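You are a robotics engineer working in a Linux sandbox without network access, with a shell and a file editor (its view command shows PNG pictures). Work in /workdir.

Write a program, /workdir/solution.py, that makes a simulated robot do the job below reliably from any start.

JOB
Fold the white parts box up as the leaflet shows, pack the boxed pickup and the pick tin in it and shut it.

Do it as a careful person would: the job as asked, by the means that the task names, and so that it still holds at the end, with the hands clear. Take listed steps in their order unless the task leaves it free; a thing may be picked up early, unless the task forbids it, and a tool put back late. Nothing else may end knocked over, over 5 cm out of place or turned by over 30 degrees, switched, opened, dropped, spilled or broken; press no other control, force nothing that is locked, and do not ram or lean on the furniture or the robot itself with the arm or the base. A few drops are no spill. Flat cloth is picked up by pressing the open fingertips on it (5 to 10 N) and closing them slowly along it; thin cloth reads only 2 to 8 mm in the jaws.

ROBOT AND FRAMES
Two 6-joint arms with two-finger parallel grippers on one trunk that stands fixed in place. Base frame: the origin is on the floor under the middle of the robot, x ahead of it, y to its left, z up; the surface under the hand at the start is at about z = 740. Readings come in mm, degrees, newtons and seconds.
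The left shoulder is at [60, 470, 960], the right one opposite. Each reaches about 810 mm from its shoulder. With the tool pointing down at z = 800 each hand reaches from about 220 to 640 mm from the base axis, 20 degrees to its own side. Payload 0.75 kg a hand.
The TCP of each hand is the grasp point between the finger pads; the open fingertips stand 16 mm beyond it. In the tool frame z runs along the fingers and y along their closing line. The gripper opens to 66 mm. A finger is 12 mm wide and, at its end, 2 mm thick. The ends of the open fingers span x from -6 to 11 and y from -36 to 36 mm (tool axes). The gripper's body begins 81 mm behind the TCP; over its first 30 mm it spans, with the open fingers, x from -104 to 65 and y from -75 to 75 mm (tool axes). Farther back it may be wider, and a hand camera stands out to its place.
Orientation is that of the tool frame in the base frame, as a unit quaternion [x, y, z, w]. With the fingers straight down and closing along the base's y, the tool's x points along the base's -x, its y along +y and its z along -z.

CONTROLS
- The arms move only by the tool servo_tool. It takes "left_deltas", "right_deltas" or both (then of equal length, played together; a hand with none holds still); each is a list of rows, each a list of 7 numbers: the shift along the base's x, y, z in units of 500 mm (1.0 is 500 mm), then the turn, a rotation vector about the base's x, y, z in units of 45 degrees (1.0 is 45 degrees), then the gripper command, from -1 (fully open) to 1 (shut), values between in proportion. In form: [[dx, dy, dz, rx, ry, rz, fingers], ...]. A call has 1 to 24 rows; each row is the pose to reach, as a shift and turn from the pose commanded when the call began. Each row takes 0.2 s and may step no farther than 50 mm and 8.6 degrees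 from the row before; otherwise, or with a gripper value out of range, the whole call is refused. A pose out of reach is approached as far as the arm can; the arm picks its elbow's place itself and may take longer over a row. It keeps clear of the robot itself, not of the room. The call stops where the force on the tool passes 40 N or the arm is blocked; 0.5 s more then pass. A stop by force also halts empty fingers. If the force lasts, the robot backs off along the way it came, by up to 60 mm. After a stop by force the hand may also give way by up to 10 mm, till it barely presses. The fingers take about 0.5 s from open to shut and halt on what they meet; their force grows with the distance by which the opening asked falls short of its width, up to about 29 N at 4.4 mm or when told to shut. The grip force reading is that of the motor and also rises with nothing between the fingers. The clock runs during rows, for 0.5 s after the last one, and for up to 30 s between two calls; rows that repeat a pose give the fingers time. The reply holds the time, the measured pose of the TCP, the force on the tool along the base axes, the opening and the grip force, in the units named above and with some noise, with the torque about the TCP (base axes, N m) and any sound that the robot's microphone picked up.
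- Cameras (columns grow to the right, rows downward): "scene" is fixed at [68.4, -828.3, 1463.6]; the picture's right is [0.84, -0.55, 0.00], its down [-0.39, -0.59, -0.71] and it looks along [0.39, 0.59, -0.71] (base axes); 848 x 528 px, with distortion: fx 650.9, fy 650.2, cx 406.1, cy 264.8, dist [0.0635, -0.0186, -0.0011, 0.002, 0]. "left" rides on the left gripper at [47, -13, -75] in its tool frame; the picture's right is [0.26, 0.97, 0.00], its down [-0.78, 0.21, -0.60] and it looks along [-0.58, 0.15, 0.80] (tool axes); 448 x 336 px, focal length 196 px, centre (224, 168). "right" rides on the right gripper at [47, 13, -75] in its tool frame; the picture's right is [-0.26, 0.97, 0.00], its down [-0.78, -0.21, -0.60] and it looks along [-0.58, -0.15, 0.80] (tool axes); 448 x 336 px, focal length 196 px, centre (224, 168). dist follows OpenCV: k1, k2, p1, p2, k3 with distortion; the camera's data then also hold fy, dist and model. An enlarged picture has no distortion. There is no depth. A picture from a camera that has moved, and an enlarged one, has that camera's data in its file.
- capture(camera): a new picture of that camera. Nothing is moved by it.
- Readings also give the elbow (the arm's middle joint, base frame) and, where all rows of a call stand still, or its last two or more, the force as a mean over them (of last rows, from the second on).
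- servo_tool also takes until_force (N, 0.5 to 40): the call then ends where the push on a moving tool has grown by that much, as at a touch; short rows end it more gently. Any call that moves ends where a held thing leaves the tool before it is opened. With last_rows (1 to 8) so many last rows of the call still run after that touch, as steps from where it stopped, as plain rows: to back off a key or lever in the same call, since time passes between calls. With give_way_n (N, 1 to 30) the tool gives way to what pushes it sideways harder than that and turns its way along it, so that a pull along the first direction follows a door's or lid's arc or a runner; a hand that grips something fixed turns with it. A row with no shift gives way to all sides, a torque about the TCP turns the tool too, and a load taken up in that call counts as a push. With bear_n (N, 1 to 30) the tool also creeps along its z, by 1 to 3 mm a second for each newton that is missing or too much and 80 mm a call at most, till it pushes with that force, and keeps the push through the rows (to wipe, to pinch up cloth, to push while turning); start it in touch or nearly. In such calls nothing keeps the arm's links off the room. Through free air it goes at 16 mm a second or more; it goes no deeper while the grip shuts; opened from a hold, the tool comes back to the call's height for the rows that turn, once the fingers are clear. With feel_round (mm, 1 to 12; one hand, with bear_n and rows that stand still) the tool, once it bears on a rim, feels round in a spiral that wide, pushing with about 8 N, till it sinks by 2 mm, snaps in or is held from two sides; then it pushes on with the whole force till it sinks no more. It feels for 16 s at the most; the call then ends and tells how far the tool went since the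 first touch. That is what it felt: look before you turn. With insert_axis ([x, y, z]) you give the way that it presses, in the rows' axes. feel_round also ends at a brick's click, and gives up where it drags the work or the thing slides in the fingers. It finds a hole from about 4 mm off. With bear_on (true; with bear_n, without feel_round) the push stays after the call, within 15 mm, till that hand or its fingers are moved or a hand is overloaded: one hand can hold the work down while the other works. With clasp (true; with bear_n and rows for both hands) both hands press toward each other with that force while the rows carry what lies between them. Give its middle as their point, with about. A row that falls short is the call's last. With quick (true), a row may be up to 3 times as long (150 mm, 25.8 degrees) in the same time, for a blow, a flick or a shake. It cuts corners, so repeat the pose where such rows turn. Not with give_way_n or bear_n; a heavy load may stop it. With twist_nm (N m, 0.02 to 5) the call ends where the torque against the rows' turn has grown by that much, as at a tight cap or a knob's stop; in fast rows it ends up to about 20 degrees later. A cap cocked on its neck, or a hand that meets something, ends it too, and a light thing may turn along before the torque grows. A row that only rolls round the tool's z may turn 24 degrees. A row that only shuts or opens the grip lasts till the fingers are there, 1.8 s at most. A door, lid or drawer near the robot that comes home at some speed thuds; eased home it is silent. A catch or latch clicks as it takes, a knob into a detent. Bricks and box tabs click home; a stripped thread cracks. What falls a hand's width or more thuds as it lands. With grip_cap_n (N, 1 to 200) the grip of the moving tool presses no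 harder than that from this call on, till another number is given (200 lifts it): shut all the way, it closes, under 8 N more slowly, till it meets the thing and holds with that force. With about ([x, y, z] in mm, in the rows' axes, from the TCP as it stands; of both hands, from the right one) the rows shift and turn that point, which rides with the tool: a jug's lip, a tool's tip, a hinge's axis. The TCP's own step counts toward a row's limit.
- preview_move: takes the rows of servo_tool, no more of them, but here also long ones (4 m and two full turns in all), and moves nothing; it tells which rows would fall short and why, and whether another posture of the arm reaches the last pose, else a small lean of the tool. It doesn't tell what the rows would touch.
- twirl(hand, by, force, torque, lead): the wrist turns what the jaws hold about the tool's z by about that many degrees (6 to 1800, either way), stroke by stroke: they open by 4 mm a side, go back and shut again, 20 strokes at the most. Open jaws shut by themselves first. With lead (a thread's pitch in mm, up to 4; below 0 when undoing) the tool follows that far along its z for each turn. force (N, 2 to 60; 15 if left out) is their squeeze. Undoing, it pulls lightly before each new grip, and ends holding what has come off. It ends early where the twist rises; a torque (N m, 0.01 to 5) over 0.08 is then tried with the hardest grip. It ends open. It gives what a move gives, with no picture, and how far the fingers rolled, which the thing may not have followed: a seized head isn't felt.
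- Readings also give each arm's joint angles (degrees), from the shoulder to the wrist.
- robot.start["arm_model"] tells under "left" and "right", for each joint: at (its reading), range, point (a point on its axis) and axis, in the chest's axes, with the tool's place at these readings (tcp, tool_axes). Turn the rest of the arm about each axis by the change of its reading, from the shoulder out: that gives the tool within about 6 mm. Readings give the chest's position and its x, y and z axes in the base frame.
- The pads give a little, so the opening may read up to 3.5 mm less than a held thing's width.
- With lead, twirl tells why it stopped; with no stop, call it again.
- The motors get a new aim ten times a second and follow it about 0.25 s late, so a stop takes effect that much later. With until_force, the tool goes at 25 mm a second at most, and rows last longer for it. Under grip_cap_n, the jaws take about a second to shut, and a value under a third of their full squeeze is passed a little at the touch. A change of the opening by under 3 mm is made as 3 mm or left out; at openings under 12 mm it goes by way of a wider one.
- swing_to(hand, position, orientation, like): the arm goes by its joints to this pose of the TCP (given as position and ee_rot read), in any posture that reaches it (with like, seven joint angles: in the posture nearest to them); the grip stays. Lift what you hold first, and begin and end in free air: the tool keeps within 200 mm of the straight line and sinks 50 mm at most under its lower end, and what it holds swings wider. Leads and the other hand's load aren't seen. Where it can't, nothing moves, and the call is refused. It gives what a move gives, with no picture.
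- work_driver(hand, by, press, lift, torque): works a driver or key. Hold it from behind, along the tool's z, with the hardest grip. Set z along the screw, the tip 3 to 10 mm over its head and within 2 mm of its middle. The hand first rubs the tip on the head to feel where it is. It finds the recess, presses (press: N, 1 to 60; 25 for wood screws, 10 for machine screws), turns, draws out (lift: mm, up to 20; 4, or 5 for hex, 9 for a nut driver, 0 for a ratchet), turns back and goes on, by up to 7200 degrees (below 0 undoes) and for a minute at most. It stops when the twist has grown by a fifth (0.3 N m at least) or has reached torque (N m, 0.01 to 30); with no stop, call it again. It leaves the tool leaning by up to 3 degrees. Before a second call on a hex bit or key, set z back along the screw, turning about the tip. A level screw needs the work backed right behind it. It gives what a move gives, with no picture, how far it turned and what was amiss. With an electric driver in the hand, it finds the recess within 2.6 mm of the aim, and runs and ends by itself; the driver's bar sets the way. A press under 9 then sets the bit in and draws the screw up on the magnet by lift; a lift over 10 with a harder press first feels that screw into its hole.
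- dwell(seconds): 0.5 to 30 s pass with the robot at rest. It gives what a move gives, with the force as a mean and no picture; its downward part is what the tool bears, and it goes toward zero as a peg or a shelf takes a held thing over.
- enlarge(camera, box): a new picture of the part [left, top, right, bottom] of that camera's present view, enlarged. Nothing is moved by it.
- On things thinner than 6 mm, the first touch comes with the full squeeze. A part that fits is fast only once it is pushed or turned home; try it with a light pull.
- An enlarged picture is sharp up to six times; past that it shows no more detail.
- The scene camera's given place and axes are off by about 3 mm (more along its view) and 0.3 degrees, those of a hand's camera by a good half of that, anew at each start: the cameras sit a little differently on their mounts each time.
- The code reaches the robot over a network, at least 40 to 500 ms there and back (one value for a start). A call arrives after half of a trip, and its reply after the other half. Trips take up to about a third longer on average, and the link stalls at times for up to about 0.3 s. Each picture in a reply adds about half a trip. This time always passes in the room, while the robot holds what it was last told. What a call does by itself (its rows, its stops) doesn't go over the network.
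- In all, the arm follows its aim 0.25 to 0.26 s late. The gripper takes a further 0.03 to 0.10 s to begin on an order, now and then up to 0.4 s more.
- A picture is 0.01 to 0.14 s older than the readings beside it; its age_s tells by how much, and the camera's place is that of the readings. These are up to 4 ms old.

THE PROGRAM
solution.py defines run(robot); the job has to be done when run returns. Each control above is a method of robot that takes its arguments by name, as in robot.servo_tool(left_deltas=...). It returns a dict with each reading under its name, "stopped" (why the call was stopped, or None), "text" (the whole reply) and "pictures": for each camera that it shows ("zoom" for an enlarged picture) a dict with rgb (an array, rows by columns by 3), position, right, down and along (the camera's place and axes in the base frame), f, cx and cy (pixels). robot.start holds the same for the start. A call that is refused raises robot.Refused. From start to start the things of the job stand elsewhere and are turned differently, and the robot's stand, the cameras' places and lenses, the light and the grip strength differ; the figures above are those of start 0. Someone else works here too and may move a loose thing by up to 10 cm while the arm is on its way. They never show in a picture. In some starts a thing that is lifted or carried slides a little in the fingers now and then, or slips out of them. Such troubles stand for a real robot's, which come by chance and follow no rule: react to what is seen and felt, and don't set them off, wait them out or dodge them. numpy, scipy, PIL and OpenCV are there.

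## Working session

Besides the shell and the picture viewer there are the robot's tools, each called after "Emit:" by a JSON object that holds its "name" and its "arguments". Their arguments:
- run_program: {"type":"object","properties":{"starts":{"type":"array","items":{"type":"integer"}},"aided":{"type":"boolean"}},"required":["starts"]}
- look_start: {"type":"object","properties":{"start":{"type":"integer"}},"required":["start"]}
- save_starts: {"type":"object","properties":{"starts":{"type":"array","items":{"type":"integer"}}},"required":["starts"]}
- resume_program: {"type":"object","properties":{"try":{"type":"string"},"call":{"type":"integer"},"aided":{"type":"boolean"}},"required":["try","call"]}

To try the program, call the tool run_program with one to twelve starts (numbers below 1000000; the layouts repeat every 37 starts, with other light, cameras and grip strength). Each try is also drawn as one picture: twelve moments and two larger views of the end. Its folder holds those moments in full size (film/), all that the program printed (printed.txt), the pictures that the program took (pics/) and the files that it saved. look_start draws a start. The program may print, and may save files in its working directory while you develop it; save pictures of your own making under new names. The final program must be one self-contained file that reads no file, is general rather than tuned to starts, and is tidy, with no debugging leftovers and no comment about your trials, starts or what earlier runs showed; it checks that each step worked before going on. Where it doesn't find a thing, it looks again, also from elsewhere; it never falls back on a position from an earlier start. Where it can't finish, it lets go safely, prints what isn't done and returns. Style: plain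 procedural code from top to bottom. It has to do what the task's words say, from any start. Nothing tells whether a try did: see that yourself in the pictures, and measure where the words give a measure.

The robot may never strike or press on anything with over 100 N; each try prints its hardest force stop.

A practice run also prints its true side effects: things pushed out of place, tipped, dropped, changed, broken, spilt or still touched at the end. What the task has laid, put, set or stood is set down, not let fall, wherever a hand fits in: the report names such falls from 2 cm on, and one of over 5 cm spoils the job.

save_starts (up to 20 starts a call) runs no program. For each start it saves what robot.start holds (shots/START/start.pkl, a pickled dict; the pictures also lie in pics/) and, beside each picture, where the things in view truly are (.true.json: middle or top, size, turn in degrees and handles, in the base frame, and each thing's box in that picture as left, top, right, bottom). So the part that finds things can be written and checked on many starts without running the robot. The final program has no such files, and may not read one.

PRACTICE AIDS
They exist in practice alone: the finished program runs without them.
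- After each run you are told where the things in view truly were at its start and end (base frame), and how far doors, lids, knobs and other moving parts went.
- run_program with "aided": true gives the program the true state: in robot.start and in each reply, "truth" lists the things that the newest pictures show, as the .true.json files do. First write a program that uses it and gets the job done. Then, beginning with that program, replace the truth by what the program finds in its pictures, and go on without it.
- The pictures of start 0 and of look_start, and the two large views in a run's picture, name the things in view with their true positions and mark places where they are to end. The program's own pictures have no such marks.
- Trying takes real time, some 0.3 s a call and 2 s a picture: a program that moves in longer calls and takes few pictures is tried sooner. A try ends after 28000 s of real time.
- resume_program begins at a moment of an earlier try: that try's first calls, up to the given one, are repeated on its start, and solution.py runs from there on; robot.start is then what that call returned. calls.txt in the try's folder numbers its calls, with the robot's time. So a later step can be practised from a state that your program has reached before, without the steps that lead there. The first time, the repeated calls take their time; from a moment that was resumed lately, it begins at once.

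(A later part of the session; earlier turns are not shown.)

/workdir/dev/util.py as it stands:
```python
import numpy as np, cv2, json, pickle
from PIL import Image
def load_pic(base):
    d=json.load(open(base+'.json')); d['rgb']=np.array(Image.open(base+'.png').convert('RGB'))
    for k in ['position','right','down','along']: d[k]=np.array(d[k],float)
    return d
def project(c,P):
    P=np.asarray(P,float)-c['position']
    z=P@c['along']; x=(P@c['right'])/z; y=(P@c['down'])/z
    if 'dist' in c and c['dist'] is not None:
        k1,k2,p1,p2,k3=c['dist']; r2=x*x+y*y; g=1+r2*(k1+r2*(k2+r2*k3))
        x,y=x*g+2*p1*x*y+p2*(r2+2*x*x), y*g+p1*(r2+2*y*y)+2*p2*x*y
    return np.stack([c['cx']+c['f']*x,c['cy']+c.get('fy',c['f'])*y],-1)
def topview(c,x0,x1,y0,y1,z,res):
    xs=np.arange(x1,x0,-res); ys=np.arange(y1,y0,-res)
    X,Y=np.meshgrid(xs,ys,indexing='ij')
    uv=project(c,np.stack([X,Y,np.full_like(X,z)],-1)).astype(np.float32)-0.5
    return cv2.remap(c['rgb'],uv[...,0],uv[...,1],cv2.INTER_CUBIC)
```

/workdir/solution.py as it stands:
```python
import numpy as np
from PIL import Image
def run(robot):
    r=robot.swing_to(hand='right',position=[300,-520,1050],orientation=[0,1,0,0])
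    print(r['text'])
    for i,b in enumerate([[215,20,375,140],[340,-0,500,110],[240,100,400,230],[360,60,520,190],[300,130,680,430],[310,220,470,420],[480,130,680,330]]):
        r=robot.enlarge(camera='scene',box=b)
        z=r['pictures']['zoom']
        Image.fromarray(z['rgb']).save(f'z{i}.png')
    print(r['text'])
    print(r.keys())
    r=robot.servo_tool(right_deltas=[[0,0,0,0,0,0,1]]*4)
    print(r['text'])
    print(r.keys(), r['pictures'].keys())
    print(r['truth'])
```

View /tmp/m0.png

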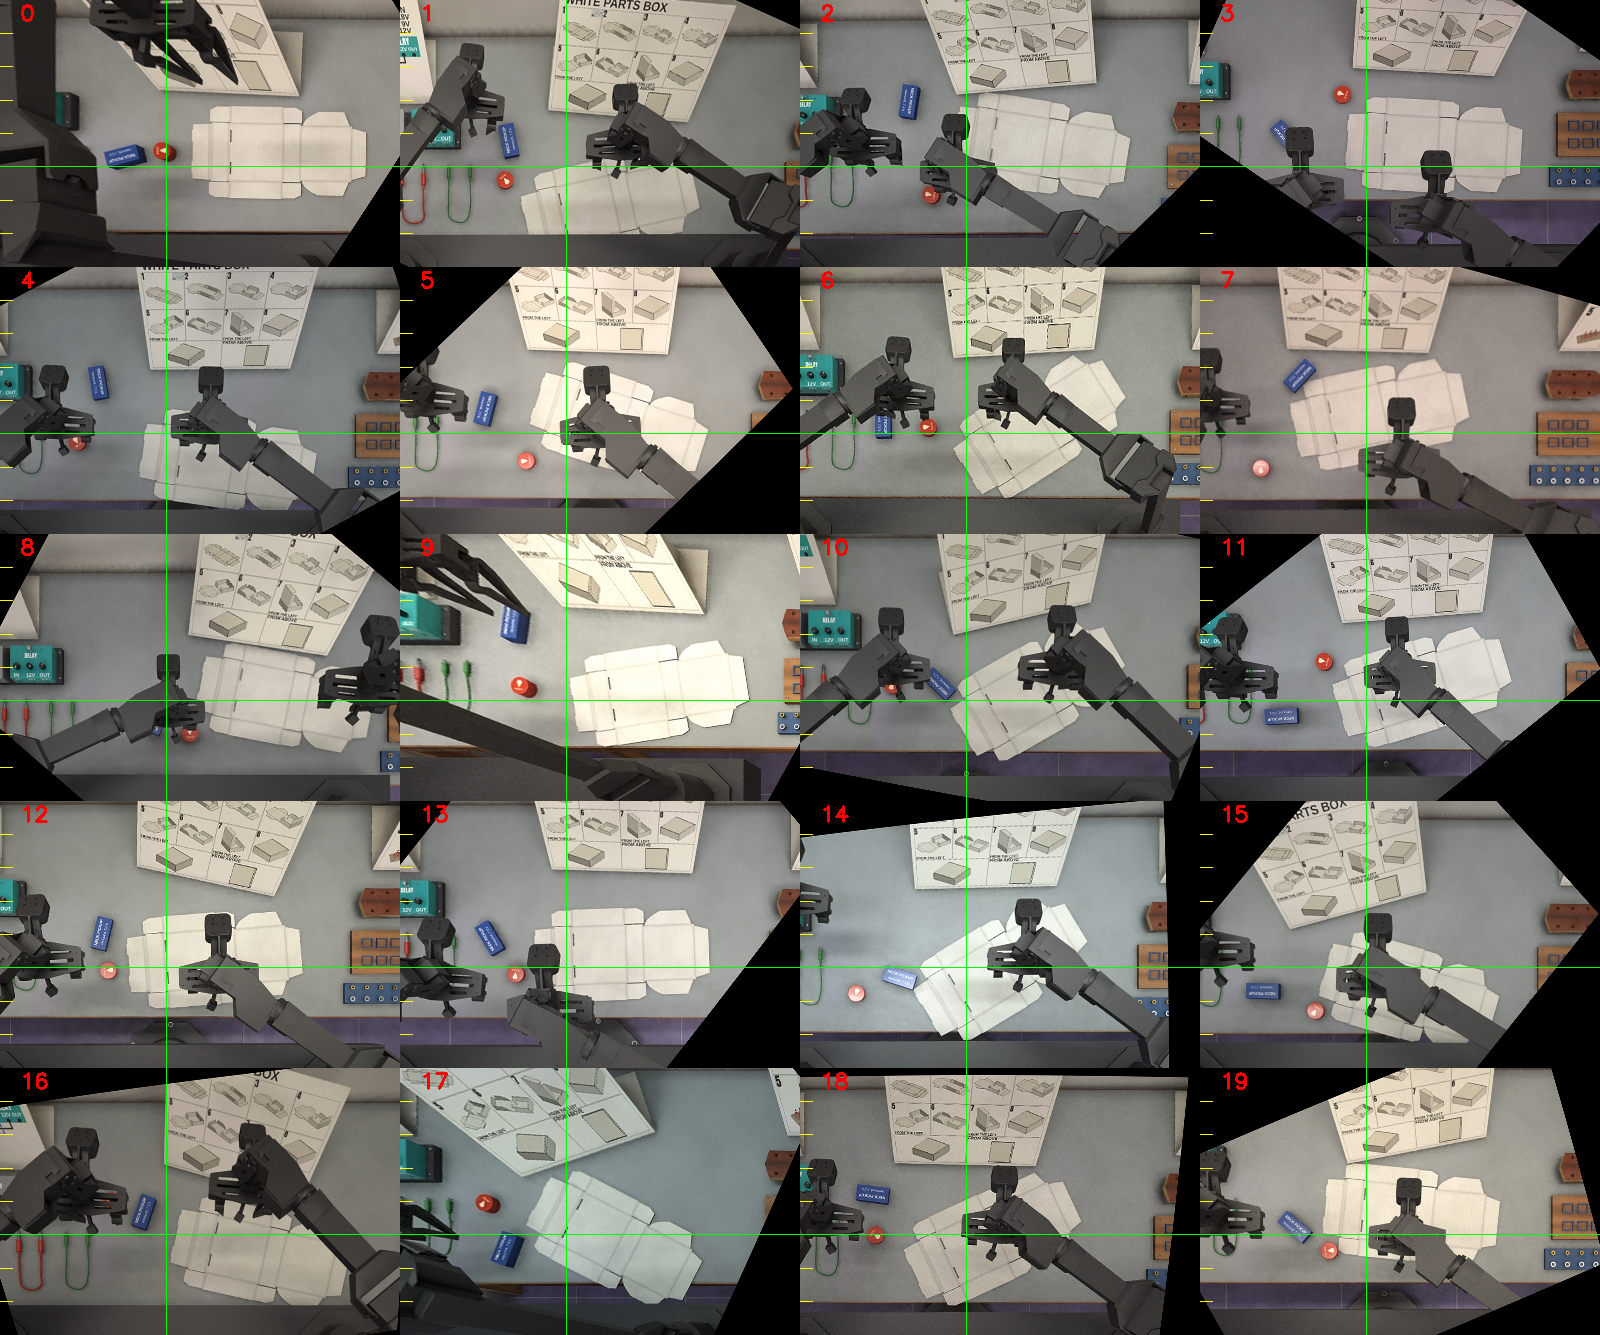

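View /tmp/m1.png

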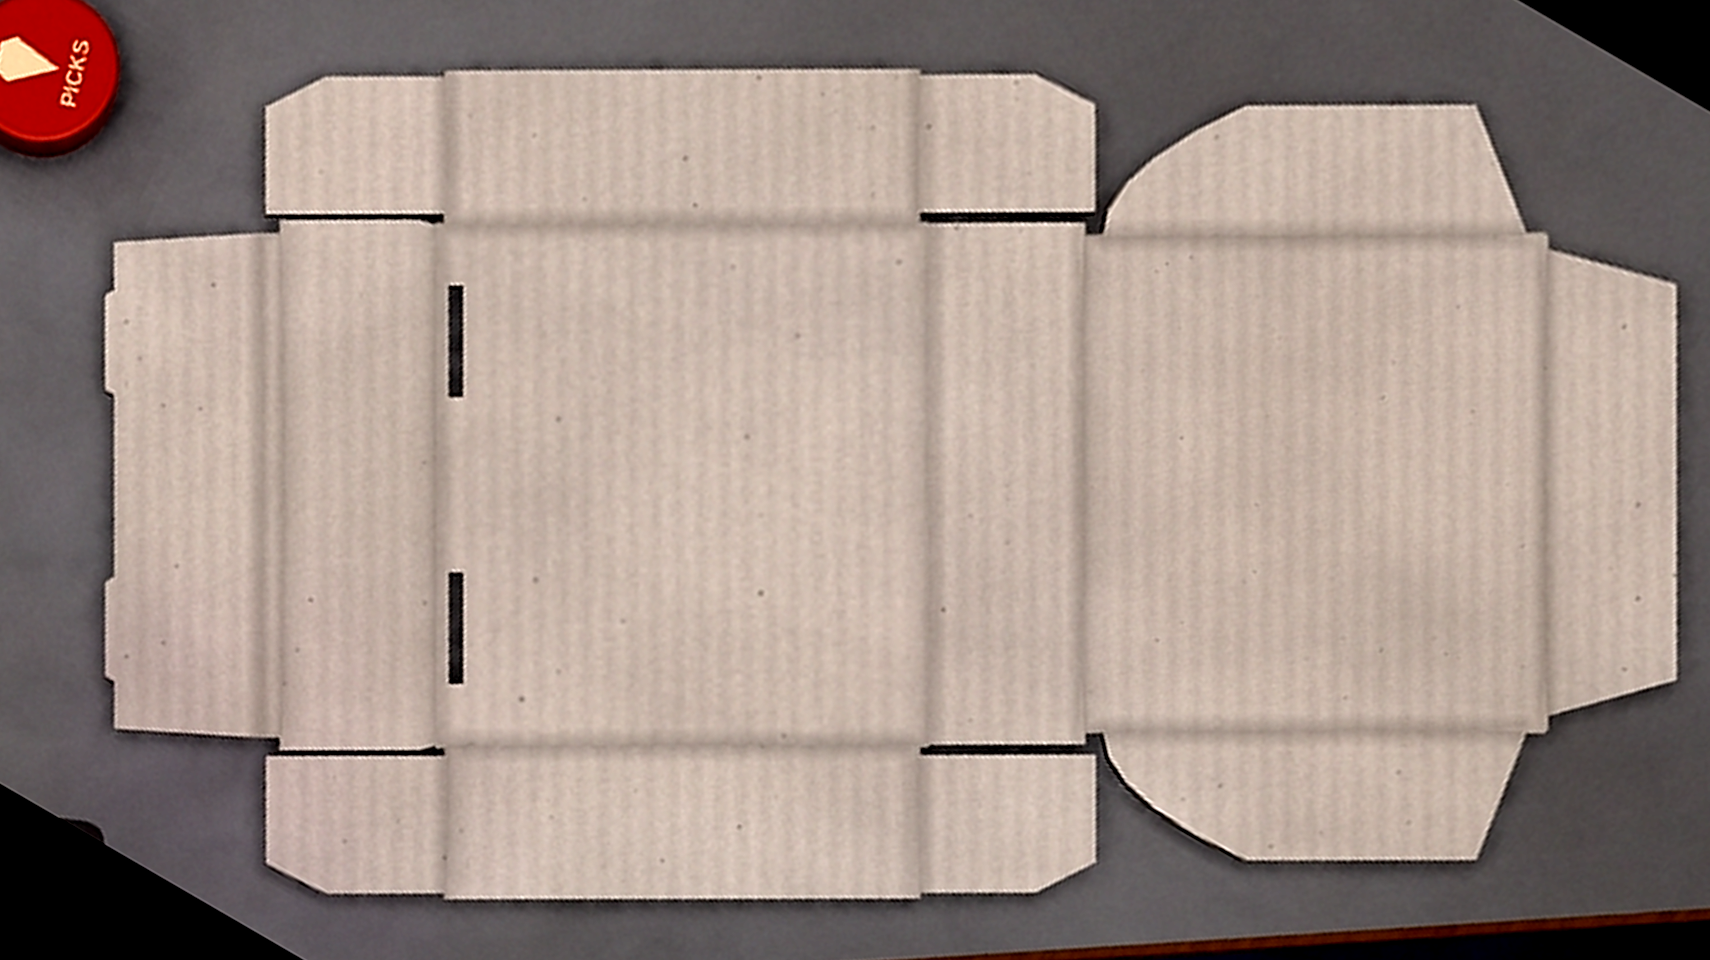

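```bash
cd /workdir
cat > dev/xlib.py <<'E'
import numpy as np, cv2
from PIL import Image
from scipy.spatial.transform import Rotation as Rot, Slerp
np.set_printoptions(precision=1,suppress=True,linewidth=200)
S={}
def unit(v): v=np.asarray(v,float); return v/np.linalg.norm(v)
def frame(z,x):
    z=unit(z); x=np.asarray(x,float); x=unit(x-z*(x@z)); return np.stack([x,np.cross(z,x),z],1)
def rot(axis,deg): return Rot.from_rotvec(unit(axis)*np.radians(deg)).as_matrix()
DOWN=frame([0,0,-1],[-1,0,0])
def init(robot,cmd=None):
    S['robot']=robot; S['r']=robot.start; S['n']=0; S['truth']={}
    for h in ('left','right'):
        S[h]=dict(p=pos(h),R=ori(h),g=(1-2*S['r'][h+'_gripper_width']/66))
        S[h]['g']=float(np.clip(S[h]['g'],-1,1))
    note(robot.start)
def note(r):
    if 'time' in r and 'left_position' in r: S['r']=r
    for t in r.get('truth',[]): S['truth'][t['name'].replace('white parts box ','')]=t
    return r
def pos(h): return np.array(S['r'][h+'_position'])
def ori(h): return Rot.from_quat(S['r'][h+'_ee_rot']).as_matrix()
def force(h): return np.array(S['r'].get(h+'_mean force',S['r'][h+'_wrist_force']))
def swing(h,p,R):
    r=note(S['robot'].swing_to(hand=h,position=list(map(float,p)),orientation=list(map(float,Rot.from_matrix(R).as_quat()))))
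    S[h]['p']=np.array(p,float); S[h]['R']=R; return r
def rows_for(h,way,step=30,dstep=7):
    p,R,g=S[h]['p'],S[h]['R'],S[h]['g']; out=[]
    for w in way:
        q=np.array(w[0],float) if w[0] is not None else p; Q=w[1] if len(w)>1 and w[1] is not None else R; f=w[2] if len(w)>2 and w[2] is not None else g
        rv=Rot.from_matrix(Q@R.T).as_rotvec()
        n=int(max(1,np.ceil(np.linalg.norm(q-p)/step),np.ceil(np.degrees(np.linalg.norm(rv))/dstep)))
        for i in range(1,n+1): out.append((p+(q-p)*i/n,Rot.from_rotvec(rv*i/n).as_matrix()@R,f))
        p,R,g=q,Q,f
    return out
def play(rows,**kw):
    n=max(len(v) for v in rows.values())
    for h in rows: rows[h]=rows[h]+[rows[h][-1]]*(n-len(rows[h]))
    for a in range(0,n,24):
        args={}
        for h in rows:
            args[h+'_deltas']=[[*map(float,(p-S[h]['p'])/500),*map(float,np.degrees(Rot.from_matrix(R@S[h]['R'].T).as_rotvec())/45),float(g)] for p,R,g in rows[h][a:a+24]]
        r=note(S['robot'].servo_tool(**args,**kw))
        for h in rows:
            p,R,g=rows[h][a:a+24][-1]; S[h].update(p=p,R=R,g=g)
        if r['stopped']:
            print('   STOP',r['stopped'])
            for h in rows: S[h].update(p=pos(h),R=ori(h))
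            break
    for l in r['text'].split('\n'):
        if not l.startswith(('left_','right_','time','chest','left joints','right joints')): print('   >>',l)
    return r
def go(h,*way,step=30,dstep=7,**kw): return play({h:rows_for(h,way,step,dstep)},**kw)
def boxframe():
    b=S['truth']['white parts box']; th=np.radians(b['yaw']-180)
    return np.array([b['centre'][0],b['centre'][1],740.]),rot([0,0,1],np.degrees(th))
def snap(name,cam='scene',at=None,half=200):
    if at is None: r=S['robot'].capture(camera=cam); c=r['pictures'][cam]
    else:
        c=S['scene']; P=np.array(at)-c['position']; z=P@c['along']; x=c['cx']+c['f']*(P@c['right'])/z; y=c['cy']+c['f']*(P@c['down'])/z; w=half*c['f']/z
        r=S['robot'].enlarge(camera='scene',box=[int(max(0,x-w)),int(max(0,y-w*.62)),int(min(848,x+w)),int(min(528,y+w*.62))]); c=r['pictures']['zoom']
    if at is None and cam=='scene': S['scene']=c
    note(r); S['n']+=1
    Image.fromarray(c['rgb']).save(f"s{S['n']:02d}_{name}.png"); return c
SHORT={'left side':'Sf','right side':'Sn','left front ear':'Eff','right front ear':'Efn','left back ear':'Ebf','right back ear':'Ebn','front wall':'F','wall top':'T','inner wall':'I','back wall':'B','lid':'L','left lid wing':'Wf','right lid wing':'Wn','lid flap':'P'}
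def angles():
    now={t['name'].replace('white parts box ','') for t in S['r'].get('truth',[])}
    b=S['truth']['white parts box']
    return ' '.join(f"{v}={S['truth'][k]['now']:.0f}" for k,v in SHORT.items() if k in now and k in S['truth'] and abs(S['truth'][k]['now'])>0.5)+f" box={b['centre']} {b['yaw']} t{b['tilt']}"
def rep(tag,h,B=None):
    p=pos(h)+16*ori(h)[:,2]; c=S[h]['p']+16*S[h]['R'][:,2]; f=force(h)
    if B is not None: p=(p-B[0])@B[1]; c=(c-B[0])@B[1]; f=f@B[1]
    print(f"{tag} t={S['r']['time']:.0f} {h[0]} tip={p} cmd={c} F={f} w={S['r'][h+'_gripper_width']} |",angles())
E
cat > dev/sheet.py <<'E'
import sys,glob
from PIL import Image, ImageDraw
def sheet(files,cols,w,out='/tmp/m0.png'):
    ims=[Image.open(f).convert('RGB') for f in files]
    ims=[i.resize((w,int(i.height*w/i.width)),Image.LANCZOS) for i in ims]
    h=max(i.height for i in ims); rows=(len(ims)+cols-1)//cols
    im=Image.new('RGB',(w*cols,h*rows))
    for k,(i,f) in enumerate(zip(ims,files)):
        ImageDraw.Draw(i).text((4,4),f.split('/')[-1],fill=(255,255,0)); im.paste(i,((k%cols)*w,(k//cols)*h))
    im.save(out)
if __name__=='__main__': sheet(sys.argv[3:],int(sys.argv[1]),int(sys.argv[2]))
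E
cat > dev/last.sh <<'E'
ls -d /workdir/runs/* | sort -V | tail -${1:-1}
E
cat > /tmp/e.py <<'E'
def run(robot):
    init(robot); S['scene']=robot.start['pictures']['scene']
    swing('left',[330,400,1000],DOWN)
    P=np.array([300,-130,1150.])
    swing('right',P,frame([0,1,0],[0,0,1])); snap('a',at=P+[0,-60,0],half=160)
    go('right',(P,None,1),(P,),(P,),(P,)); snap('b',at=P+[0,-60,0],half=160)
    swing('right',P,frame([0,1,0],[1,0,0])); snap('c',at=P+[0,-60,0],half=160)
    snap('d','right')
    swing('right',[330,-300,850],DOWN)
    rep('free','right')
    for z in [800,780,765,760,756,752,748,744,740,735,730,740,750,756,760,765,780]:
        go('right',([330,-300,z],),([330,-300,z],),([330,-300,z],)); rep(f'z{z}','right')
    for d in [2,4,6,10,20,18,16,14,10,0]:
        q=[330+d,-300,780]; go('right',(q,),(q,),(q,)); rep(f'x{d}','right')
    for d in [2,4,6,10,20,18,16,14,10,0]:
        q=[330,-300+d,780]; go('right',(q,),(q,),(q,)); rep(f'y{d}','right')
    r=go('right',([330,-300,730],),step=4,until_force=5); rep('touch','right'); print(r['text'])
    q=S['right']['p']; r=go('right',(q,),(q,),(q,)); rep('after','right')
    r=go('right',(q,),(q,),(q,),(q,),(q,),(q,),bear_n=10,bear_on=True); rep('bear','right'); print(r['text'])
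E
cat dev/xlib.py /tmp/e.py > solution.py
```

```text
(no output)
```

Emit:
{"name": "run_program", "arguments": {"starts": [15], "aided": true}}

```text
start 15: the program ran to its end; ended at 59 s after 49 calls; force stops 6, the hardest at 53 N; side effects: po box lid is still touched; picture: runs/004_start15/film.png
truly, at the start (base frame, mm): white parts box middle [343.0, -58.0, 741.0], turned 164.0 degrees; boxed pickup middle [329.0, 306.0, 750.0], turned 89.0 degrees; white parts box inside top [343.0, -59.0, 743.0], turned 164.0 degrees; pick tin middle [270.0, 151.0, 749.0], turned 55.0 degrees; white parts box right side middle [235.0, -27.0, 741.0], turned to -0.0 degrees (shut 90.0, open 0.0); white parts box right back ear middle [206.0, -130.0, 741.0], turned to 0.0 degrees (shut 90.0, open 0.0); white parts box back wall middle [314.0, -161.0, 741.0], turned to -0.0 degrees (shut 90.0, open 0.0); white parts box inner wall middle [388.0, 101.0, 741.0], turned to -0.0 degrees (shut 90.0, open 0.0); white parts box wall top middle [380.0, 73.0, 741.0], turned to -0.0 degrees (shut 90.0, open 0.0); white parts box right front ear middle [265.0, 76.0, 741.0], turned to -0.0 degrees (shut 90.0, open 0.0); white parts box front wall middle [372.0, 45.0, 741.0], turned to -0.0 degrees (shut 90.0, open 0.0); white parts box left side middle [451.0, -88.0, 741.0], turned to 0.0 degrees (shut 90.0, open 0.0); white parts box left back ear middle [422.0, -191.0, 741.0], turned to 0.0 degrees (shut 90.0, open 0.0); white parts box right lid wing middle [187.0, -234.0, 741.0], turned to 0.0 degrees (shut 90.0, open 0.0); white parts box lid middle [286.0, -259.0, 741.0], turned to 0.0 degrees (shut 90.0, open 0.0); green power plug middle [433.0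, 438.0, 745.0], turned -90.0 degrees
truly, at the end (base frame, mm): white parts box middle [347.0, -55.0, 742.0], turned 164.0 degrees; boxed pickup middle [329.0, 306.0, 750.0], turned 89.0 degrees; white parts box inside top [347.0, -56.0, 743.0], turned 164.0 degrees; pick tin middle [270.0, 151.0, 749.0], turned 55.0 degrees; white parts box left lid wing middle [386.0, -287.0, 742.0], turned to 0.4 degrees (shut 90.0, open 0.0); white parts box lid middle [289.0, -256.0, 741.0], turned to 0.0 degrees (shut 90.0, open 0.0); white parts box lid flap middle [262.0, -350.0, 742.0], turned to 0.3 degrees (shut 90.0, open 0.0); white parts box back wall middle [317.0, -158.0, 742.0], turned to -0.0 degrees (shut 90.0, open 0.0); white parts box left back ear middle [425.0, -188.0, 742.0], turned to 0.0 degrees (shut 90.0, open 0.0); white parts box right lid wing middle [191.0, -231.0, 741.0], turned to 0.0 degrees (shut 90.0, open 0.0); white parts box right back ear middle [210.0, -126.0, 742.0], turned to -0.0 degrees (shut 90.0, open 0.0); white parts box left side middle [455.0, -86.0, 742.0], turned to 0.0 degrees (shut 90.0, open 0.0); green power lead middle [340.0, 471.0, 743.0]; green power plug middle [433.0, 438.0, 745.0], turned -90.0 degrees; green power plug middle [433.0, 502.0, 745.0], turned -90.0 degrees; white parts box right side middle [239.0, -24.0, 742.0], turned to 0.0 degrees (shut 90.0, open 0.0)
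truly, parts that move: white parts box right side turns from 90 (shut) to 0 (open) degrees: -0 at the start, -0 to -0 on the way, 0 at the end; white parts box right back ear turns from 90 (shut) to 0 (open) degrees: 0 at the start, 0 to 0 on the way, -0 at the end; white parts box back wall turns from 90 (shut) to 0 (open) degrees: -0 at the start, -0.1 to -0 on the way, -0 at the end; white parts box inner wall turns from 90 (shut) to 0 (open) degrees: -0 at the start, -0 to -0 on the way, -0 at the end; white parts box wall top turns from 90 (shut) to 0 (open) degrees: -0 at the start, -0 to -0 on the way, -0 at the end; white parts box right front ear turns from 90 (shut) to 0 (open) degrees: -0 at the start, -0 to -0 on the way, -0 at the end; white parts box front wall turns from 90 (shut) to 0 (open) degrees: -0 at the start, -0 to -0 on the way, -0 at the end; white parts box left side turns from 90 (shut) to 0 (open) degrees: 0 at the start, 0 to 0 on the way, 0 at the end
ow 8 (right hand): the force on the tool changed by as much as was asked; the commanded pose now lies on the row's line, as far along as the tool got
touch t=56 r tip=[ 332.8 -298.4  743.1] cmd=[ 332.8 -298.4  743.1] F=[0.3 0.2 1.4] w=0.0 |  box=[347.0, -55.0, 742.0] 164.0 t0
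time: 56.1
left_position: [329.1, 399.8, 994.4]
left_ee_rot: [0.001, 1.0, 0.002, -0.007]
left_wrist_force: [0.1, -0.9, 0.4]
left_torque: [0.04, 0.0, 0.0]
left_gripper_width: 66.0
left_grip_force: 0.0
left_joint angles: [14.6, -13.2, 0.0, 116.9, 0.0, 77.1, 14.5]
left_elbow: [50.1, 473.0, 1266.0]
right_position: [332.0, -298.9, 759.1]
right_ee_rot: [-0.002, 1.0, 0.017, 0.026]
right_wrist_force: [0.3, 0.2, 1.4]
right_torque: [0.05, -0.08, 0.01]
right_gripper_width: 0.0
right_grip_force: 0.0
right_joint angles: [32.1, 20.6, 0.0, 129.9, 0.4, 25.8, 31.4]
right_elbow: [197.2, -384.0, 1220.0]
right joints allow a turn about the tool's z of: [140.0, -200.0]
chest position: [0.0, 0.1, 959.9]
chest axes: [[1.0, 0.0, 0.0], [0.0, 1.0, -0.0001], [0.0, 0.0001, 1.0]]
stops so far: 6, the hardest at 53 N
stopped in row 8 (right hand): the force on the tool changed by as much as was asked; the commanded pose now lies on the row's line, as far along as the tool got
   >> stops so far: 6, the hardest at 53 N
after t=57 r tip=[ 332.5 -298.6  743.2] cmd=[ 332.8 -298.4  743.1] F=[0.6 0.4 0.7] w=0.0 |  box=[347.0, -55.0, 742.0] 164.0 t0
   >> stops so far: 6, the hardest at 53 N
bear t=59 r tip=[ 332.7 -298.3  743. ] cmd=[ 332.8 -298.4  743.1] F=[-3.  -1.4 12.7] w=0.2 |  box=[347.0, -55.0, 742.0] 164.0 t0
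time: 59.0
left_position: [329.1, 399.8, 994.4]
left_ee_rot: [0.001, 1.0, 0.002, -0.007]
left_wrist_force: [-0.2, 0.4, 0.2]
left_mean force: [0.28, -0.18, -0.3]
left_torque: [0.0, -0.01, -0.02]
left_gripper_width: 66.0
left_grip_force: 0.1
left_joint angles: [14.6, -13.2, 0.0, 116.9, 0.0, 77.1, 14.5]
left_elbow: [50.1, 473.0, 1266.0]
right_position: [331.9, -298.9, 759.0]
right_ee_rot: [-0.002, 0.999, 0.018, 0.026]
right_wrist_force: [0.0, -0.5, 6.5]
right_mean force: [-2.99, -1.42, 12.72]
right_still pressing with: 10
right_torque: [0.04, 0.03, -0.01]
right_gripper_width: 0.2
right_grip_force: 0.3
right_joint angles: [32.1, 20.6, 0.0, 130.0, 0.4, 25.8, 31.4]
right_elbow: [197.2, -384.0, 1220.0]
right joints allow a turn about the tool's z of: [140.0, -200.0]
chest position: [-0.1, 0.1, 959.9]
chest axes: [[1.0, 0.0, 0.0001], [0.0, 1.0, -0.0001], [-0.0001, 0.0001, 1.0]]
stops so far: 6, the hardest at 53 N
```

```bash
cd /workdir; d=$(sh dev/last.sh); cut -c1-150 $d/printed.txt; python3 dev/sheet.py 2 800 $d/s0*.png
```

```text
free t=12 r tip=[ 328.2 -301.9  831.9] cmd=[ 330. -300.  834.] F=[-0.5 -0.2  0.3] w=0.0 |  box=[343.0, -58.0, 741.0] 164.0 t0
z800 t=13 r tip=[ 329.1 -300.6  782.3] cmd=[ 330. -300.  784.] F=[1.1 0.5 1.6] w=0.0 |  box=[343.0, -58.0, 741.0] 164.0 t0
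z780 t=14 r tip=[ 329.  -300.1  762. ] cmd=[ 330. -300.  764.] F=[0.9 0.6 1.5] w=0.0 |  box=[343.0, -58.0, 741.0] 164.0 t0
z765 t=15 r tip=[ 328.4 -300.5  746.5] cmd=[ 330. -300.  749.] F=[0.4 0.2 1.1] w=0.0 |  box=[343.0, -58.0, 741.0] 164.0 t0
z760 t=16 r tip=[ 328.9 -300.3  742.6] cmd=[ 330. -300.  744.] F=[0.8 0.3 2.1] w=0.0 |  box=[343.0, -58.0, 741.0] 164.0 t0
z756 t=18 r tip=[ 329.1 -300.4  742.3] cmd=[ 330. -300.  740.] F=[-4.1 -2.3 18.7] w=0.0 |  box=[343.0, -58.0, 742.0] 164.0 t0
z752 t=19 r tip=[ 329.5 -300.5  742.2] cmd=[ 330. -300.  736.] F=[-9.4 -5.8 33.1] w=0.0 |  box=[343.0, -58.0, 742.0] 164.0 t0
   STOP stopped in row 3 (right hand): the force on the tool passed its limit at 44 N (the readings are from after the stop); the commanded pose is no
   >> stops so far: 1, the hardest at 44 N
   >> stopped in row 3 (right hand): the force on the tool passed its limit at 44 N (the readings are from after the stop); the commanded pose is now 
z748 t=20 r tip=[ 329.8 -299.6  742.8] cmd=[ 329.8 -299.6  742.8] F=[-11.2  -7.   38.6] w=0.0 |  box=[344.0, -56.0, 742.0] 164.0 t0
   STOP stopped in row 3 (right hand): the force on the tool passed its limit at 47 N (the readings are from after the stop); the commanded pose is no
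   >> stops so far: 2, the hardest at 47 N
   >> stopped in row 3 (right hand): the force on the tool passed its limit at 47 N (the readings are from after the stop); the commanded pose is now 
z744 t=21 r tip=[ 331.6 -298.5  742.5] cmd=[ 331.6 -298.5  742.5] F=[-9.8 -6.2 34.6] w=0.0 |  box=[345.0, -55.0, 742.0] 164.0 t0
   STOP stopped in row 3 (right hand): the force on the tool passed its limit at 49 N (the readings are from after the stop); the commanded pose is no
   >> stops so far: 3, the hardest at 49 N
   >> stopped in row 3 (right hand): the force on the tool passed its limit at 49 N (the readings are from after the stop); the commanded pose is now 
z740 t=22 r tip=[ 332.3 -297.9  742.6] cmd=[ 332.3 -297.9  742.6] F=[-10.6  -6.5  39. ] w=0.0 |  box=[346.0, -54.0, 742.0] 164.0 t0
   STOP stopped in row 2 (right hand): the force on the tool passed its limit at 47 N (the readings are from after the stop); the commanded pose is no
   >> stops so far: 4, the hardest at 49 N
   >> stopped in row 2 (right hand): the force on the tool passed its limit at 47 N (the readings are from after the stop); the commanded pose is now 
z735 t=23 r tip=[ 333.8 -296.9  742.7] cmd=[ 333.8 -296.9  742.7] F=[ 0.2 -0.7  7.9] w=0.2 |  box=[347.0, -54.0, 742.0] 164.0 t0
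   STOP stopped in row 2 (right hand): the force on the tool passed its limit at 47 N (the readings are from after the stop); the commanded pose is no
   >> stops so far: 5, the hardest at 49 N
   >> stopped in row 2 (right hand): the force on the tool passed its limit at 47 N (the readings are from after the stop); the commanded pose is now 
z730 t=24 r tip=[ 334.4 -296.4  742.8] cmd=[ 334.4 -296.4  742.8] F=[-2.2 -0.5  7.8] w=0.2 |  box=[348.0, -53.0, 742.0] 164.0 t0
   STOP stopped in row 3 (right hand): the force on the tool passed its limit at 53 N (the readings are from after the stop); the commanded pose is no
   >> stops so far: 6, the hardest at 53 N
   >> stopped in row 3 (right hand): the force on the tool passed its limit at 53 N (the readings are from after the stop); the commanded pose is now 
z740 t=25 r tip=[ 335.2 -295.7  743. ] cmd=[ 335.2 -295.7  743. ] F=[-11.7  -7.8  46. ] w=0.4 |  box=[349.0, -53.0, 742.0] 164.0 t0
   >> stops so far: 6, the hardest at 53 N
z750 t=26 r tip=[ 335.3 -295.5  742.9] cmd=[ 330.7 -299.5  734. ] F=[-4.6 -2.6 27.2] w=0.4 |  box=[349.0, -53.0, 742.0] 164.0 t0
   >> stops so far: 6, the hardest at 53 N
z756 t=27 r tip=[ 335.1 -295.6  743.2] cmd=[ 330.7 -299.5  740. ] F=[0.8 0.8 9.1] w=0.0 |  box=[349.0, -53.0, 742.0] 164.0 t0
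   >> stops so far: 6, the hardest at 53 N
z760 t=28 r tip=[ 332.1 -297.5  743. ] cmd=[ 330.7 -299.5  744. ] F=[ 2.6  1.6 -0.8] w=0.0 |  box=[347.0, -54.0, 742.0] 164.0 t0
   >> stops so far: 6, the hardest at 53 N
z765 t=29 r tip=[ 331.1 -299.   746.2] cmd=[ 330.7 -299.5  749. ] F=[ 1.9  1.8 -3.1] w=0.0 |  box=[347.0, -55.0, 742.0] 164.0 t0
   >> stops so far: 6, the hardest at 53 N
z780 t=31 r tip=[ 330.4 -300.7  759.6] cmd=[ 330.7 -299.5  764. ] F=[ 1.6  1.4 -2.6] w=0.0 |  box=[347.0, -55.0, 742.0] 164.0 t0
   >> stops so far: 6, the hardest at 53 N
x2 t=32 r tip=[ 329.8 -301.3  759.6] cmd=[ 332.7 -299.5  764. ] F=[-0.3  0.1 -2.5] w=0.0 |  box=[347.0, -55.0, 742.0] 164.0 t0
   >> stops so far: 6, the hardest at 53 N
x4 t=33 r tip=[ 331.2 -301.6  760.2] cmd=[ 334.7 -299.5  764. ] F=[-1.7 -1.  -1.6] w=0.0 |  box=[347.0, -55.0, 742.0] 164.0 t0
   >> stops so far: 6, the hardest at 53 N
x6 t=34 r tip=[ 333.9 -300.8  761.3] cmd=[ 336.7 -299.5  764. ] F=[-1.7 -1.1 -0.6] w=0.0 |  box=[347.0, -55.0, 742.0] 164.0 t0
   >> stops so far: 6, the hardest at 53 N
x10 t=35 r tip=[ 338.1 -300.5  763.2] cmd=[ 340.7 -299.5  764. ] F=[-2.2 -1.2  0.2] w=0.0 |  box=[347.0, -55.0, 742.0] 164.0 t0
   >> stops so far: 6, the hardest at 53 N
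x20 t=36 r tip=[ 348.7 -300.   764.5] cmd=[ 350.7 -299.5  764. ] F=[-2.6 -1.4  1.1] w=0.0 |  box=[347.0, -55.0, 742.0] 164.0 t0
   >> stops so far: 6, the hardest at 53 N
x18 t=38 r tip=[ 348.9 -299.8  764.5] cmd=[ 348.7 -299.5  764. ] F=[-1.8 -1.3  1.3] w=0.0 |  box=[347.0, -55.0, 742.0] 164.0 t0
   >> stops so far: 6, the hardest at 53 N
x16 t=39 r tip=[ 348.8 -299.7  764.5] cmd=[ 346.7 -299.5  764. ] F=[0.9 0.1 0.6] w=0.0 |  box=[347.0, -55.0, 742.0] 164.0 t0
   >> stops so far: 6, the hardest at 53 N
x14 t=40 r tip=[ 346.6 -299.3  763.2] cmd=[ 344.7 -299.5  764. ] F=[2.1 1.2 0.1] w=0.0 |  box=[347.0, -55.0, 742.0] 164.0 t0
   >> stops so far: 6, the hardest at 53 N
x10 t=41 r tip=[ 341.3 -301.1  760.9] cmd=[ 340.7 -299.5  764. ] F=[ 3.   1.4 -1.8] w=0.0 |  box=[347.0, -55.0, 742.0] 164.0 t0
   >> stops so far: 6, the hardest at 53 N
x0 t=42 r tip=[ 330.9 -300.2  761.5] cmd=[ 330.7 -299.5  764. ] F=[ 3.   1.4 -2. ] w=0.0 |  box=[347.0, -55.0, 742.0] 164.0 t0
   >> stops so far: 6, the hardest at 53 N
y2 t=43 r tip=[ 330.7 -299.   761.5] cmd=[ 330.7 -297.5  764. ] F=[ 2.5  1.2 -1.3] w=0.0 |  box=[347.0, -55.0, 742.0] 164.0 t0
   >> stops so far: 6, the hardest at 53 N
y4 t=44 r tip=[ 330.  -297.6  761.6] cmd=[ 330.7 -295.5  764. ] F=[ 0.7 -0.1 -1.1] w=0.0 |  box=[347.0, -55.0, 742.0] 164.0 t0
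   >> stops so far: 6, the hardest at 53 N
y6 t=46 r tip=[ 329.1 -296.1  761.8] cmd=[ 330.7 -293.5  764. ] F=[-0.7 -0.7 -0.9] w=0.0 |  box=[347.0, -55.0, 742.0] 164.0 t0
   >> stops so far: 6, the hardest at 53 N
y10 t=47 r tip=[ 328.8 -292.6  762.1] cmd=[ 330.7 -289.5  764. ] F=[-2.5 -1.6 -0. ] w=0.0 |  box=[347.0, -55.0, 742.0] 164.0 t0
   >> stops so far: 6, the hardest at 53 N
y20 t=48 r tip=[ 329.1 -281.5  763.5] cmd=[ 330.7 -279.5  764. ] F=[-2.4 -1.9  0.9] w=0.0 |  box=[347.0, -55.0, 742.0] 164.0 t0
   >> stops so far: 6, the hardest at 53 N
y18 t=49 r tip=[ 329.2 -281.4  763.5] cmd=[ 330.7 -281.5  764. ] F=[-1.8 -1.6  0.5] w=0.0 |  box=[347.0, -55.0, 742.0] 164.0 t0
   >> stops so far: 6, the hardest at 53 N
y16 t=50 r tip=[ 330.1 -283.1  763.6] cmd=[ 330.7 -283.5  764. ] F=[-0.3 -0.1  0.4] w=0.0 |  box=[347.0, -55.0, 742.0] 164.0 t0
   >> stops so far: 6, the hardest at 53 N
y14 t=52 r tip=[ 330.8 -284.   763.4] cmd=[ 330.7 -285.5  764. ] F=[ 1.1  1.  -0.3] w=0.0 |  box=[347.0, -55.0, 742.0] 164.0 t0
   >> stops so far: 6, the hardest at 53 N
y10 t=53 r tip=[ 330.6 -288.3  762.3] cmd=[ 330.7 -289.5  764. ] F=[ 2.3  1.6 -1. ] w=0.0 |  box=[347.0, -55.0, 742.0] 164.0 t0
   >> stops so far: 6, the hardest at 53 N
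y0 t=54 r tip=[ 329.2 -299.   760.7] cmd=[ 330.7 -299.5  764. ] F=[ 2.8  1.6 -1.7] w=0.0 |  box=[347.0, -55.0, 742.0] 164.0 t0
   STOP stopped in row 8 (right hand): the force on the tool changed by as much as was asked; the commanded pose now lies on the row's line, as far al
   >> stops so far: 6, the hardest at 53 N
   >> stopped in row 8 (right hand): the force on the tool changed by as much as was asked; the commanded pose now lies on the row's line, as far alon
touch t=56 r tip=[ 332.8 -298.4  743.1] cmd=[ 332.8 -298.4  743.1] F=[0.3 0.2 1.4] w=0.0 |  box=[347.0, -55.0, 742.0] 164.0 t0
time: 56.1
left_position: [329.1, 399.8, 994.4]
left_ee_rot: [0.001, 1.0, 0.002, -0.007]
left_wrist_force: [0.1, -0.9, 0.4]
left_torque: [0.04, 0.0, 0.0]
left_gripper_width: 66.0
left_grip_force: 0.0
left_joint angles: [14.6, -13.2, 0.0, 116.9, 0.0, 77.1, 14.5]
left_elbow: [50.1, 473.0, 1266.0]
right_position: [332.0, -298.9, 759.1]
right_ee_rot: [-0.002, 1.0, 0.017, 0.026]
right_wrist_force: [0.3, 0.2, 1.4]
right_torque: [0.05, -0.08, 0.01]
right_gripper_width: 0.0
right_grip_force: 0.0
right_joint angles: [32.1, 20.6, 0.0, 129.9, 0.4, 25.8, 31.4]
right_elbow: [197.2, -384.0, 1220.0]
right joints allow a turn about the tool's z of: [140.0, -200.0]
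chest position: [0.0, 0.1, 959.9]
chest axes: [[1.0, 0.0, 0.0], [0.0, 1.0, -0.0001], [0.0, 0.0001, 1.0]]
stops so far: 6, the hardest at 53 N
stopped in row 8 (right hand): the force on the tool changed by as much as was asked; the commanded pose now lies on the row's line, as far along as t
   >> stops so far: 6, the hardest at 53 N
after t=57 r tip=[ 332.5 -298.6  743.2] cmd=[ 332.8 -298.4  743.1] F=[0.6 0.4 0.7] w=0.0 |  box=[347.0, -55.0, 742.0] 164.0 t0
   >> stops so far: 6, the hardest at 53 N
bear t=59 r tip=[ 332.7 -298.3  743. ] cmd=[ 332.8 -298.4  743.1] F=[-3.  -1.4 12.7] w=0.2 |  box=[347.0, -55.0, 742.0] 164.0 t0
time: 59.0
left_position: [329.1, 399.8, 994.4]
left_ee_rot: [0.001, 1.0, 0.002, -0.007]
left_wrist_force: [-0.2, 0.4, 0.2]
left_mean force: [0.28, -0.18, -0.3]
left_torque: [0.0, -0.01, -0.02]
left_gripper_width: 66.0
left_grip_force: 0.1
left_joint angles: [14.6, -13.2, 0.0, 116.9, 0.0, 77.1, 14.5]
left_elbow: [50.1, 473.0, 1266.0]
right_position: [331.9, -298.9, 759.0]
right_ee_rot: [-0.002, 0.999, 0.018, 0.026]
right_wrist_force: [0.0, -0.5, 6.5]
right_mean force: [-2.99, -1.42, 12.72]
right_still pressing with: 10
right_torque: [0.04, 0.03, -0.01]
right_gripper_width: 0.2
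right_grip_force: 0.3
right_joint angles: [32.1, 20.6, 0.0, 130.0, 0.4, 25.8, 31.4]
right_elbow: [197.2, -384.0, 1220.0]
right joints allow a turn about the tool's z of: [140.0, -200.0]
chest position: [-0.1, 0.1, 959.9]
chest axes: [[1.0, 0.0, 0.0001], [0.0, 1.0, -0.0001], [-0.0001, 0.0001, 1.0]]
stops so far: 6, the hardest at 53 N
```

View /tmp/m0.png

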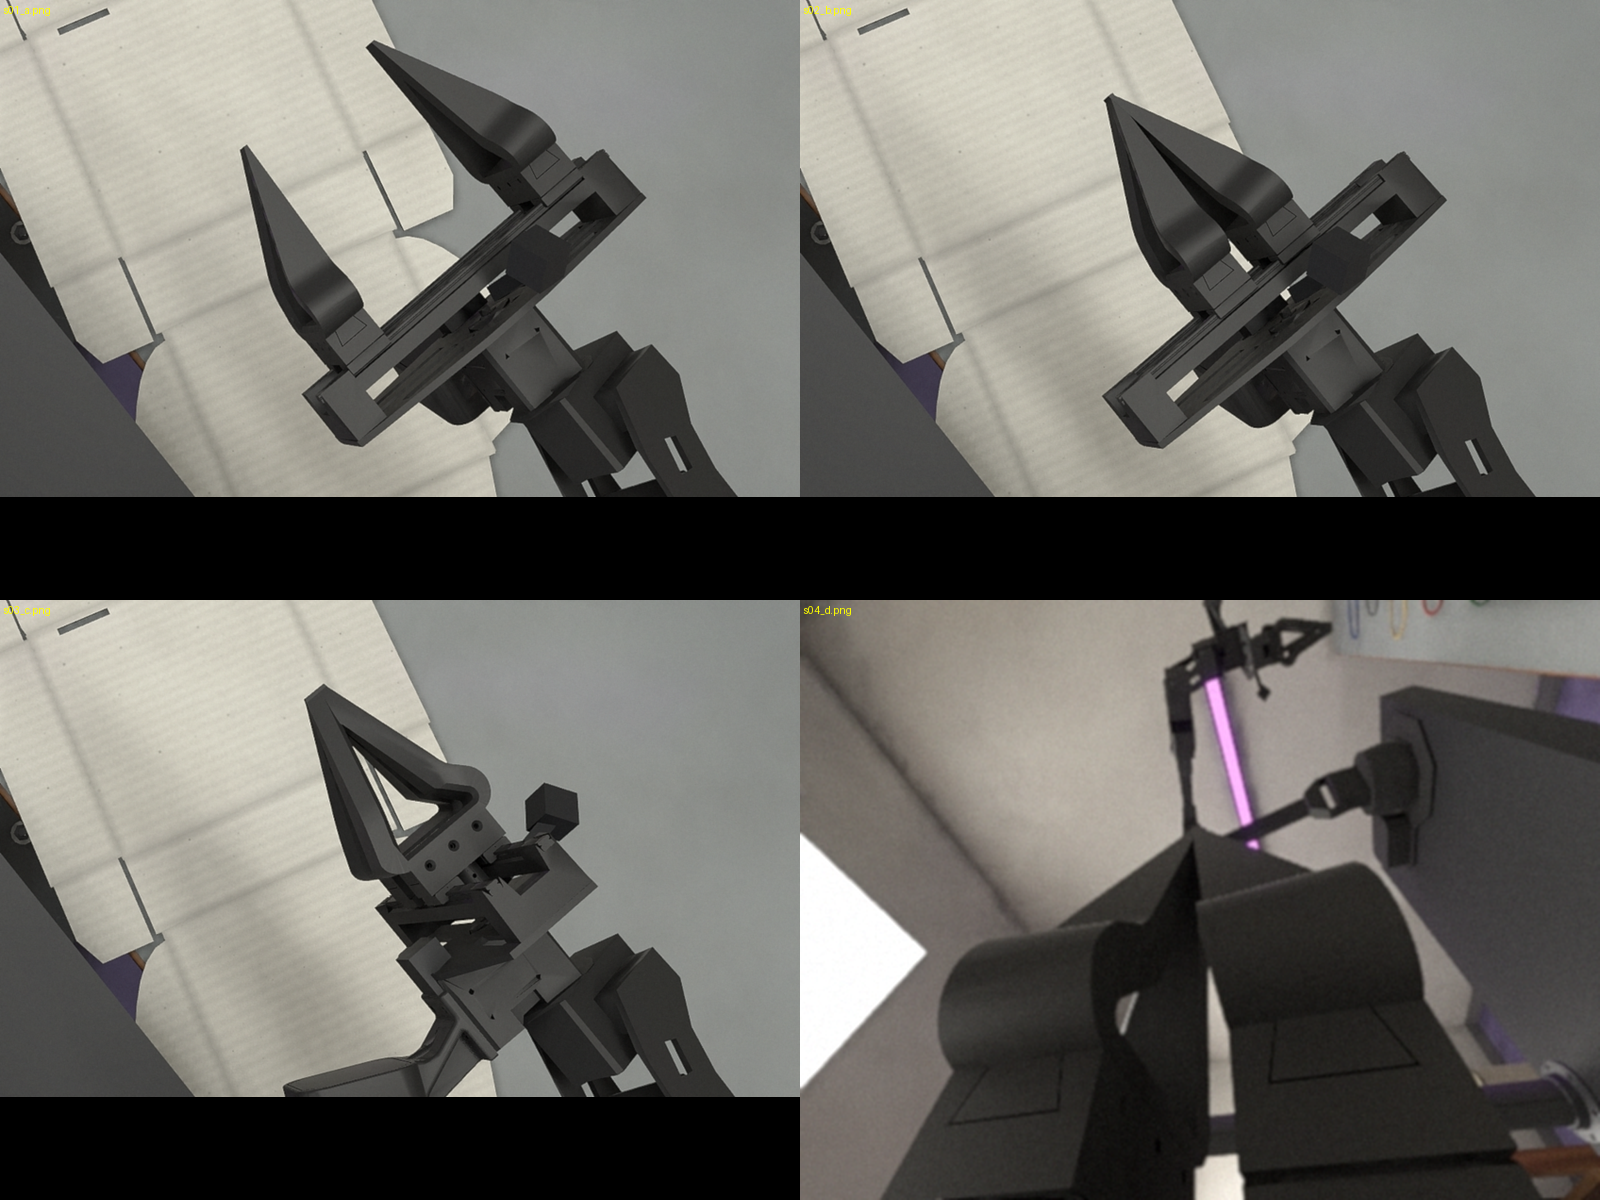

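```bash
cd /workdir; grep -m1 "STOP" runs/004_start15/printed.txt; python3 - <<'E'
s=open('dev/xlib.py').read()
s=s.replace("S={}\n","S={}\ndef log(*a):\n    with open('log.txt','a') as f: print(*a,file=f)\n")
s=s.replace("""            print('   STOP',r['stopped'])
            for h in rows: S[h].update(p=pos(h),R=ori(h))
""","""            if 'as was asked' not in r['stopped']: log('   STOP',r['stopped'])
            k=int(r['stopped'].split('row ')[1].split()[0].strip(':'))-1 if 'row ' in r['stopped'] else 0
            for h in rows:
                if "row's line" in r['stopped']:
                    p1,R1,_=rows[h][a+k]; p0=rows[h][a+k-1][0] if k else old[h]; d=p1-p0
                    S[h].update(p=p0+d*((pos(h)-p0)@d/(d@d) if d@d>1e-6 else 1),R=R1)
                else: S[h].update(p=pos(h),R=ori(h))
""")
s=s.replace("        args={}\n","        args={}; old={h:S[h]['p'] for h in rows}\n")
s=s.replace("""'left joints','right joints')): print('   >>',l)""","""'left joints','right joints','stop')): log('   >>',l)""")
s=s[:s.index('def rep(')]
s+='''def rep(tag,h,B=None,tip=(0,0,16)):
    p=pos(h)+ori(h)@tip; c=S[h]['p']+S[h]['R']@tip; f=force(h)
    if B is not None: p=(p-B[0])@B[1]; c=(c-B[0])@B[1]; f=f@B[1]
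    log(f"{tag} {h[0]} tip={p} c={c} F={f} w={S['r'][h+'_gripper_width']} |",angles())
def W(B,q): return B[0]+B[1]@np.asarray(q,float)
def at(B,q,R,tip=(0,0,16),g=None):
    return (W(B,q)-B[1]@R@np.array(tip,float),B[1]@R,g)
def still(h,n=3,**kw): return go(h,*[(None,)]*n,**kw)
def hold(h,B,q,R,n=15):
    go(h,at(B,[q[0],q[1],12],R,g=1)); go(h,at(B,[q[0],q[1],-8],R),step=4,until_force=4); still(h,6,bear_n=n,bear_on=True); rep('hold',h,B)
'''
open('dev/xlib.py','w').write(s)
E
cat > /tmp/e.py <<'E'
def run(robot):
    init(robot); S['scene']=robot.start['pictures']['scene']
    swing('right',[300,-450,950],DOWN); swing('left',[300,400,950],DOWN); snap('0')
    B=boxframe()
    RL=rot([1,0,0],-30)@DOWN
    p,R,_=at(B,[0,40,80],RL); swing('left',p,R)
    hold('left',B,[0,40],RL)
    # near side, closed tip, y face, lean out 35
    RR=rot([0,1,0],-35)@frame([0,0,-1],[0,-1,0])
    RR=rot([0,1,0],-35)@frame([0,0,-1],[0,1,0])
    p,R,_=at(B,[-150,-50,60],RR); swing('right',p,R)
    go('right',at(B,[-150,-50,12],RR,g=1)); go('right',at(B,[-150,-50,-10],RR),step=4,until_force=4); rep('table','right',B)
    z0=((pos('right')+16*ori('right')[:,2])-B[0])[2]
    for u in [-146,-142,-138,-135,-132]:
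        go('right',at(B,[u,-50,z0],RR)); still('right'); rep(f'u{u}','right',B)
    snap('edge',at=W(B,[-100,-50,0]),half=150)
    for a in [5,10,15,20,30,45,60]:
        r=46 if a<25 else 40
        go('right',at(B,[-86.5-r*np.cos(np.radians(a)),-50,z0+r*np.sin(np.radians(a))],RR),step=3); still('right'); rep(f'a{a}','right',B)
    snap('up',at=W(B,[-100,-50,0]),half=150)
    for u in [-100,-90,-105,-120,-90,-80,-100,-110,-80,-70,-90,-100,-70,-60,-80,-100]:
        go('right',at(B,[u,-50,35],RR),step=5); still('right'); rep(f'u{u}','right',B)
    snap('end',at=W(B,[-100,-50,0]),half=150)
    for t in [2,10,30]:
        note(robot.dwell(seconds=t)); rep('dwell','right',B)
E
cat dev/xlib.py /tmp/e.py > solution.py
```

```text
   STOP stopped in row 3 (right hand): the force on the tool passed its limit at 44 N (the readings are from after the stop); the commanded pose is now the measured one
```

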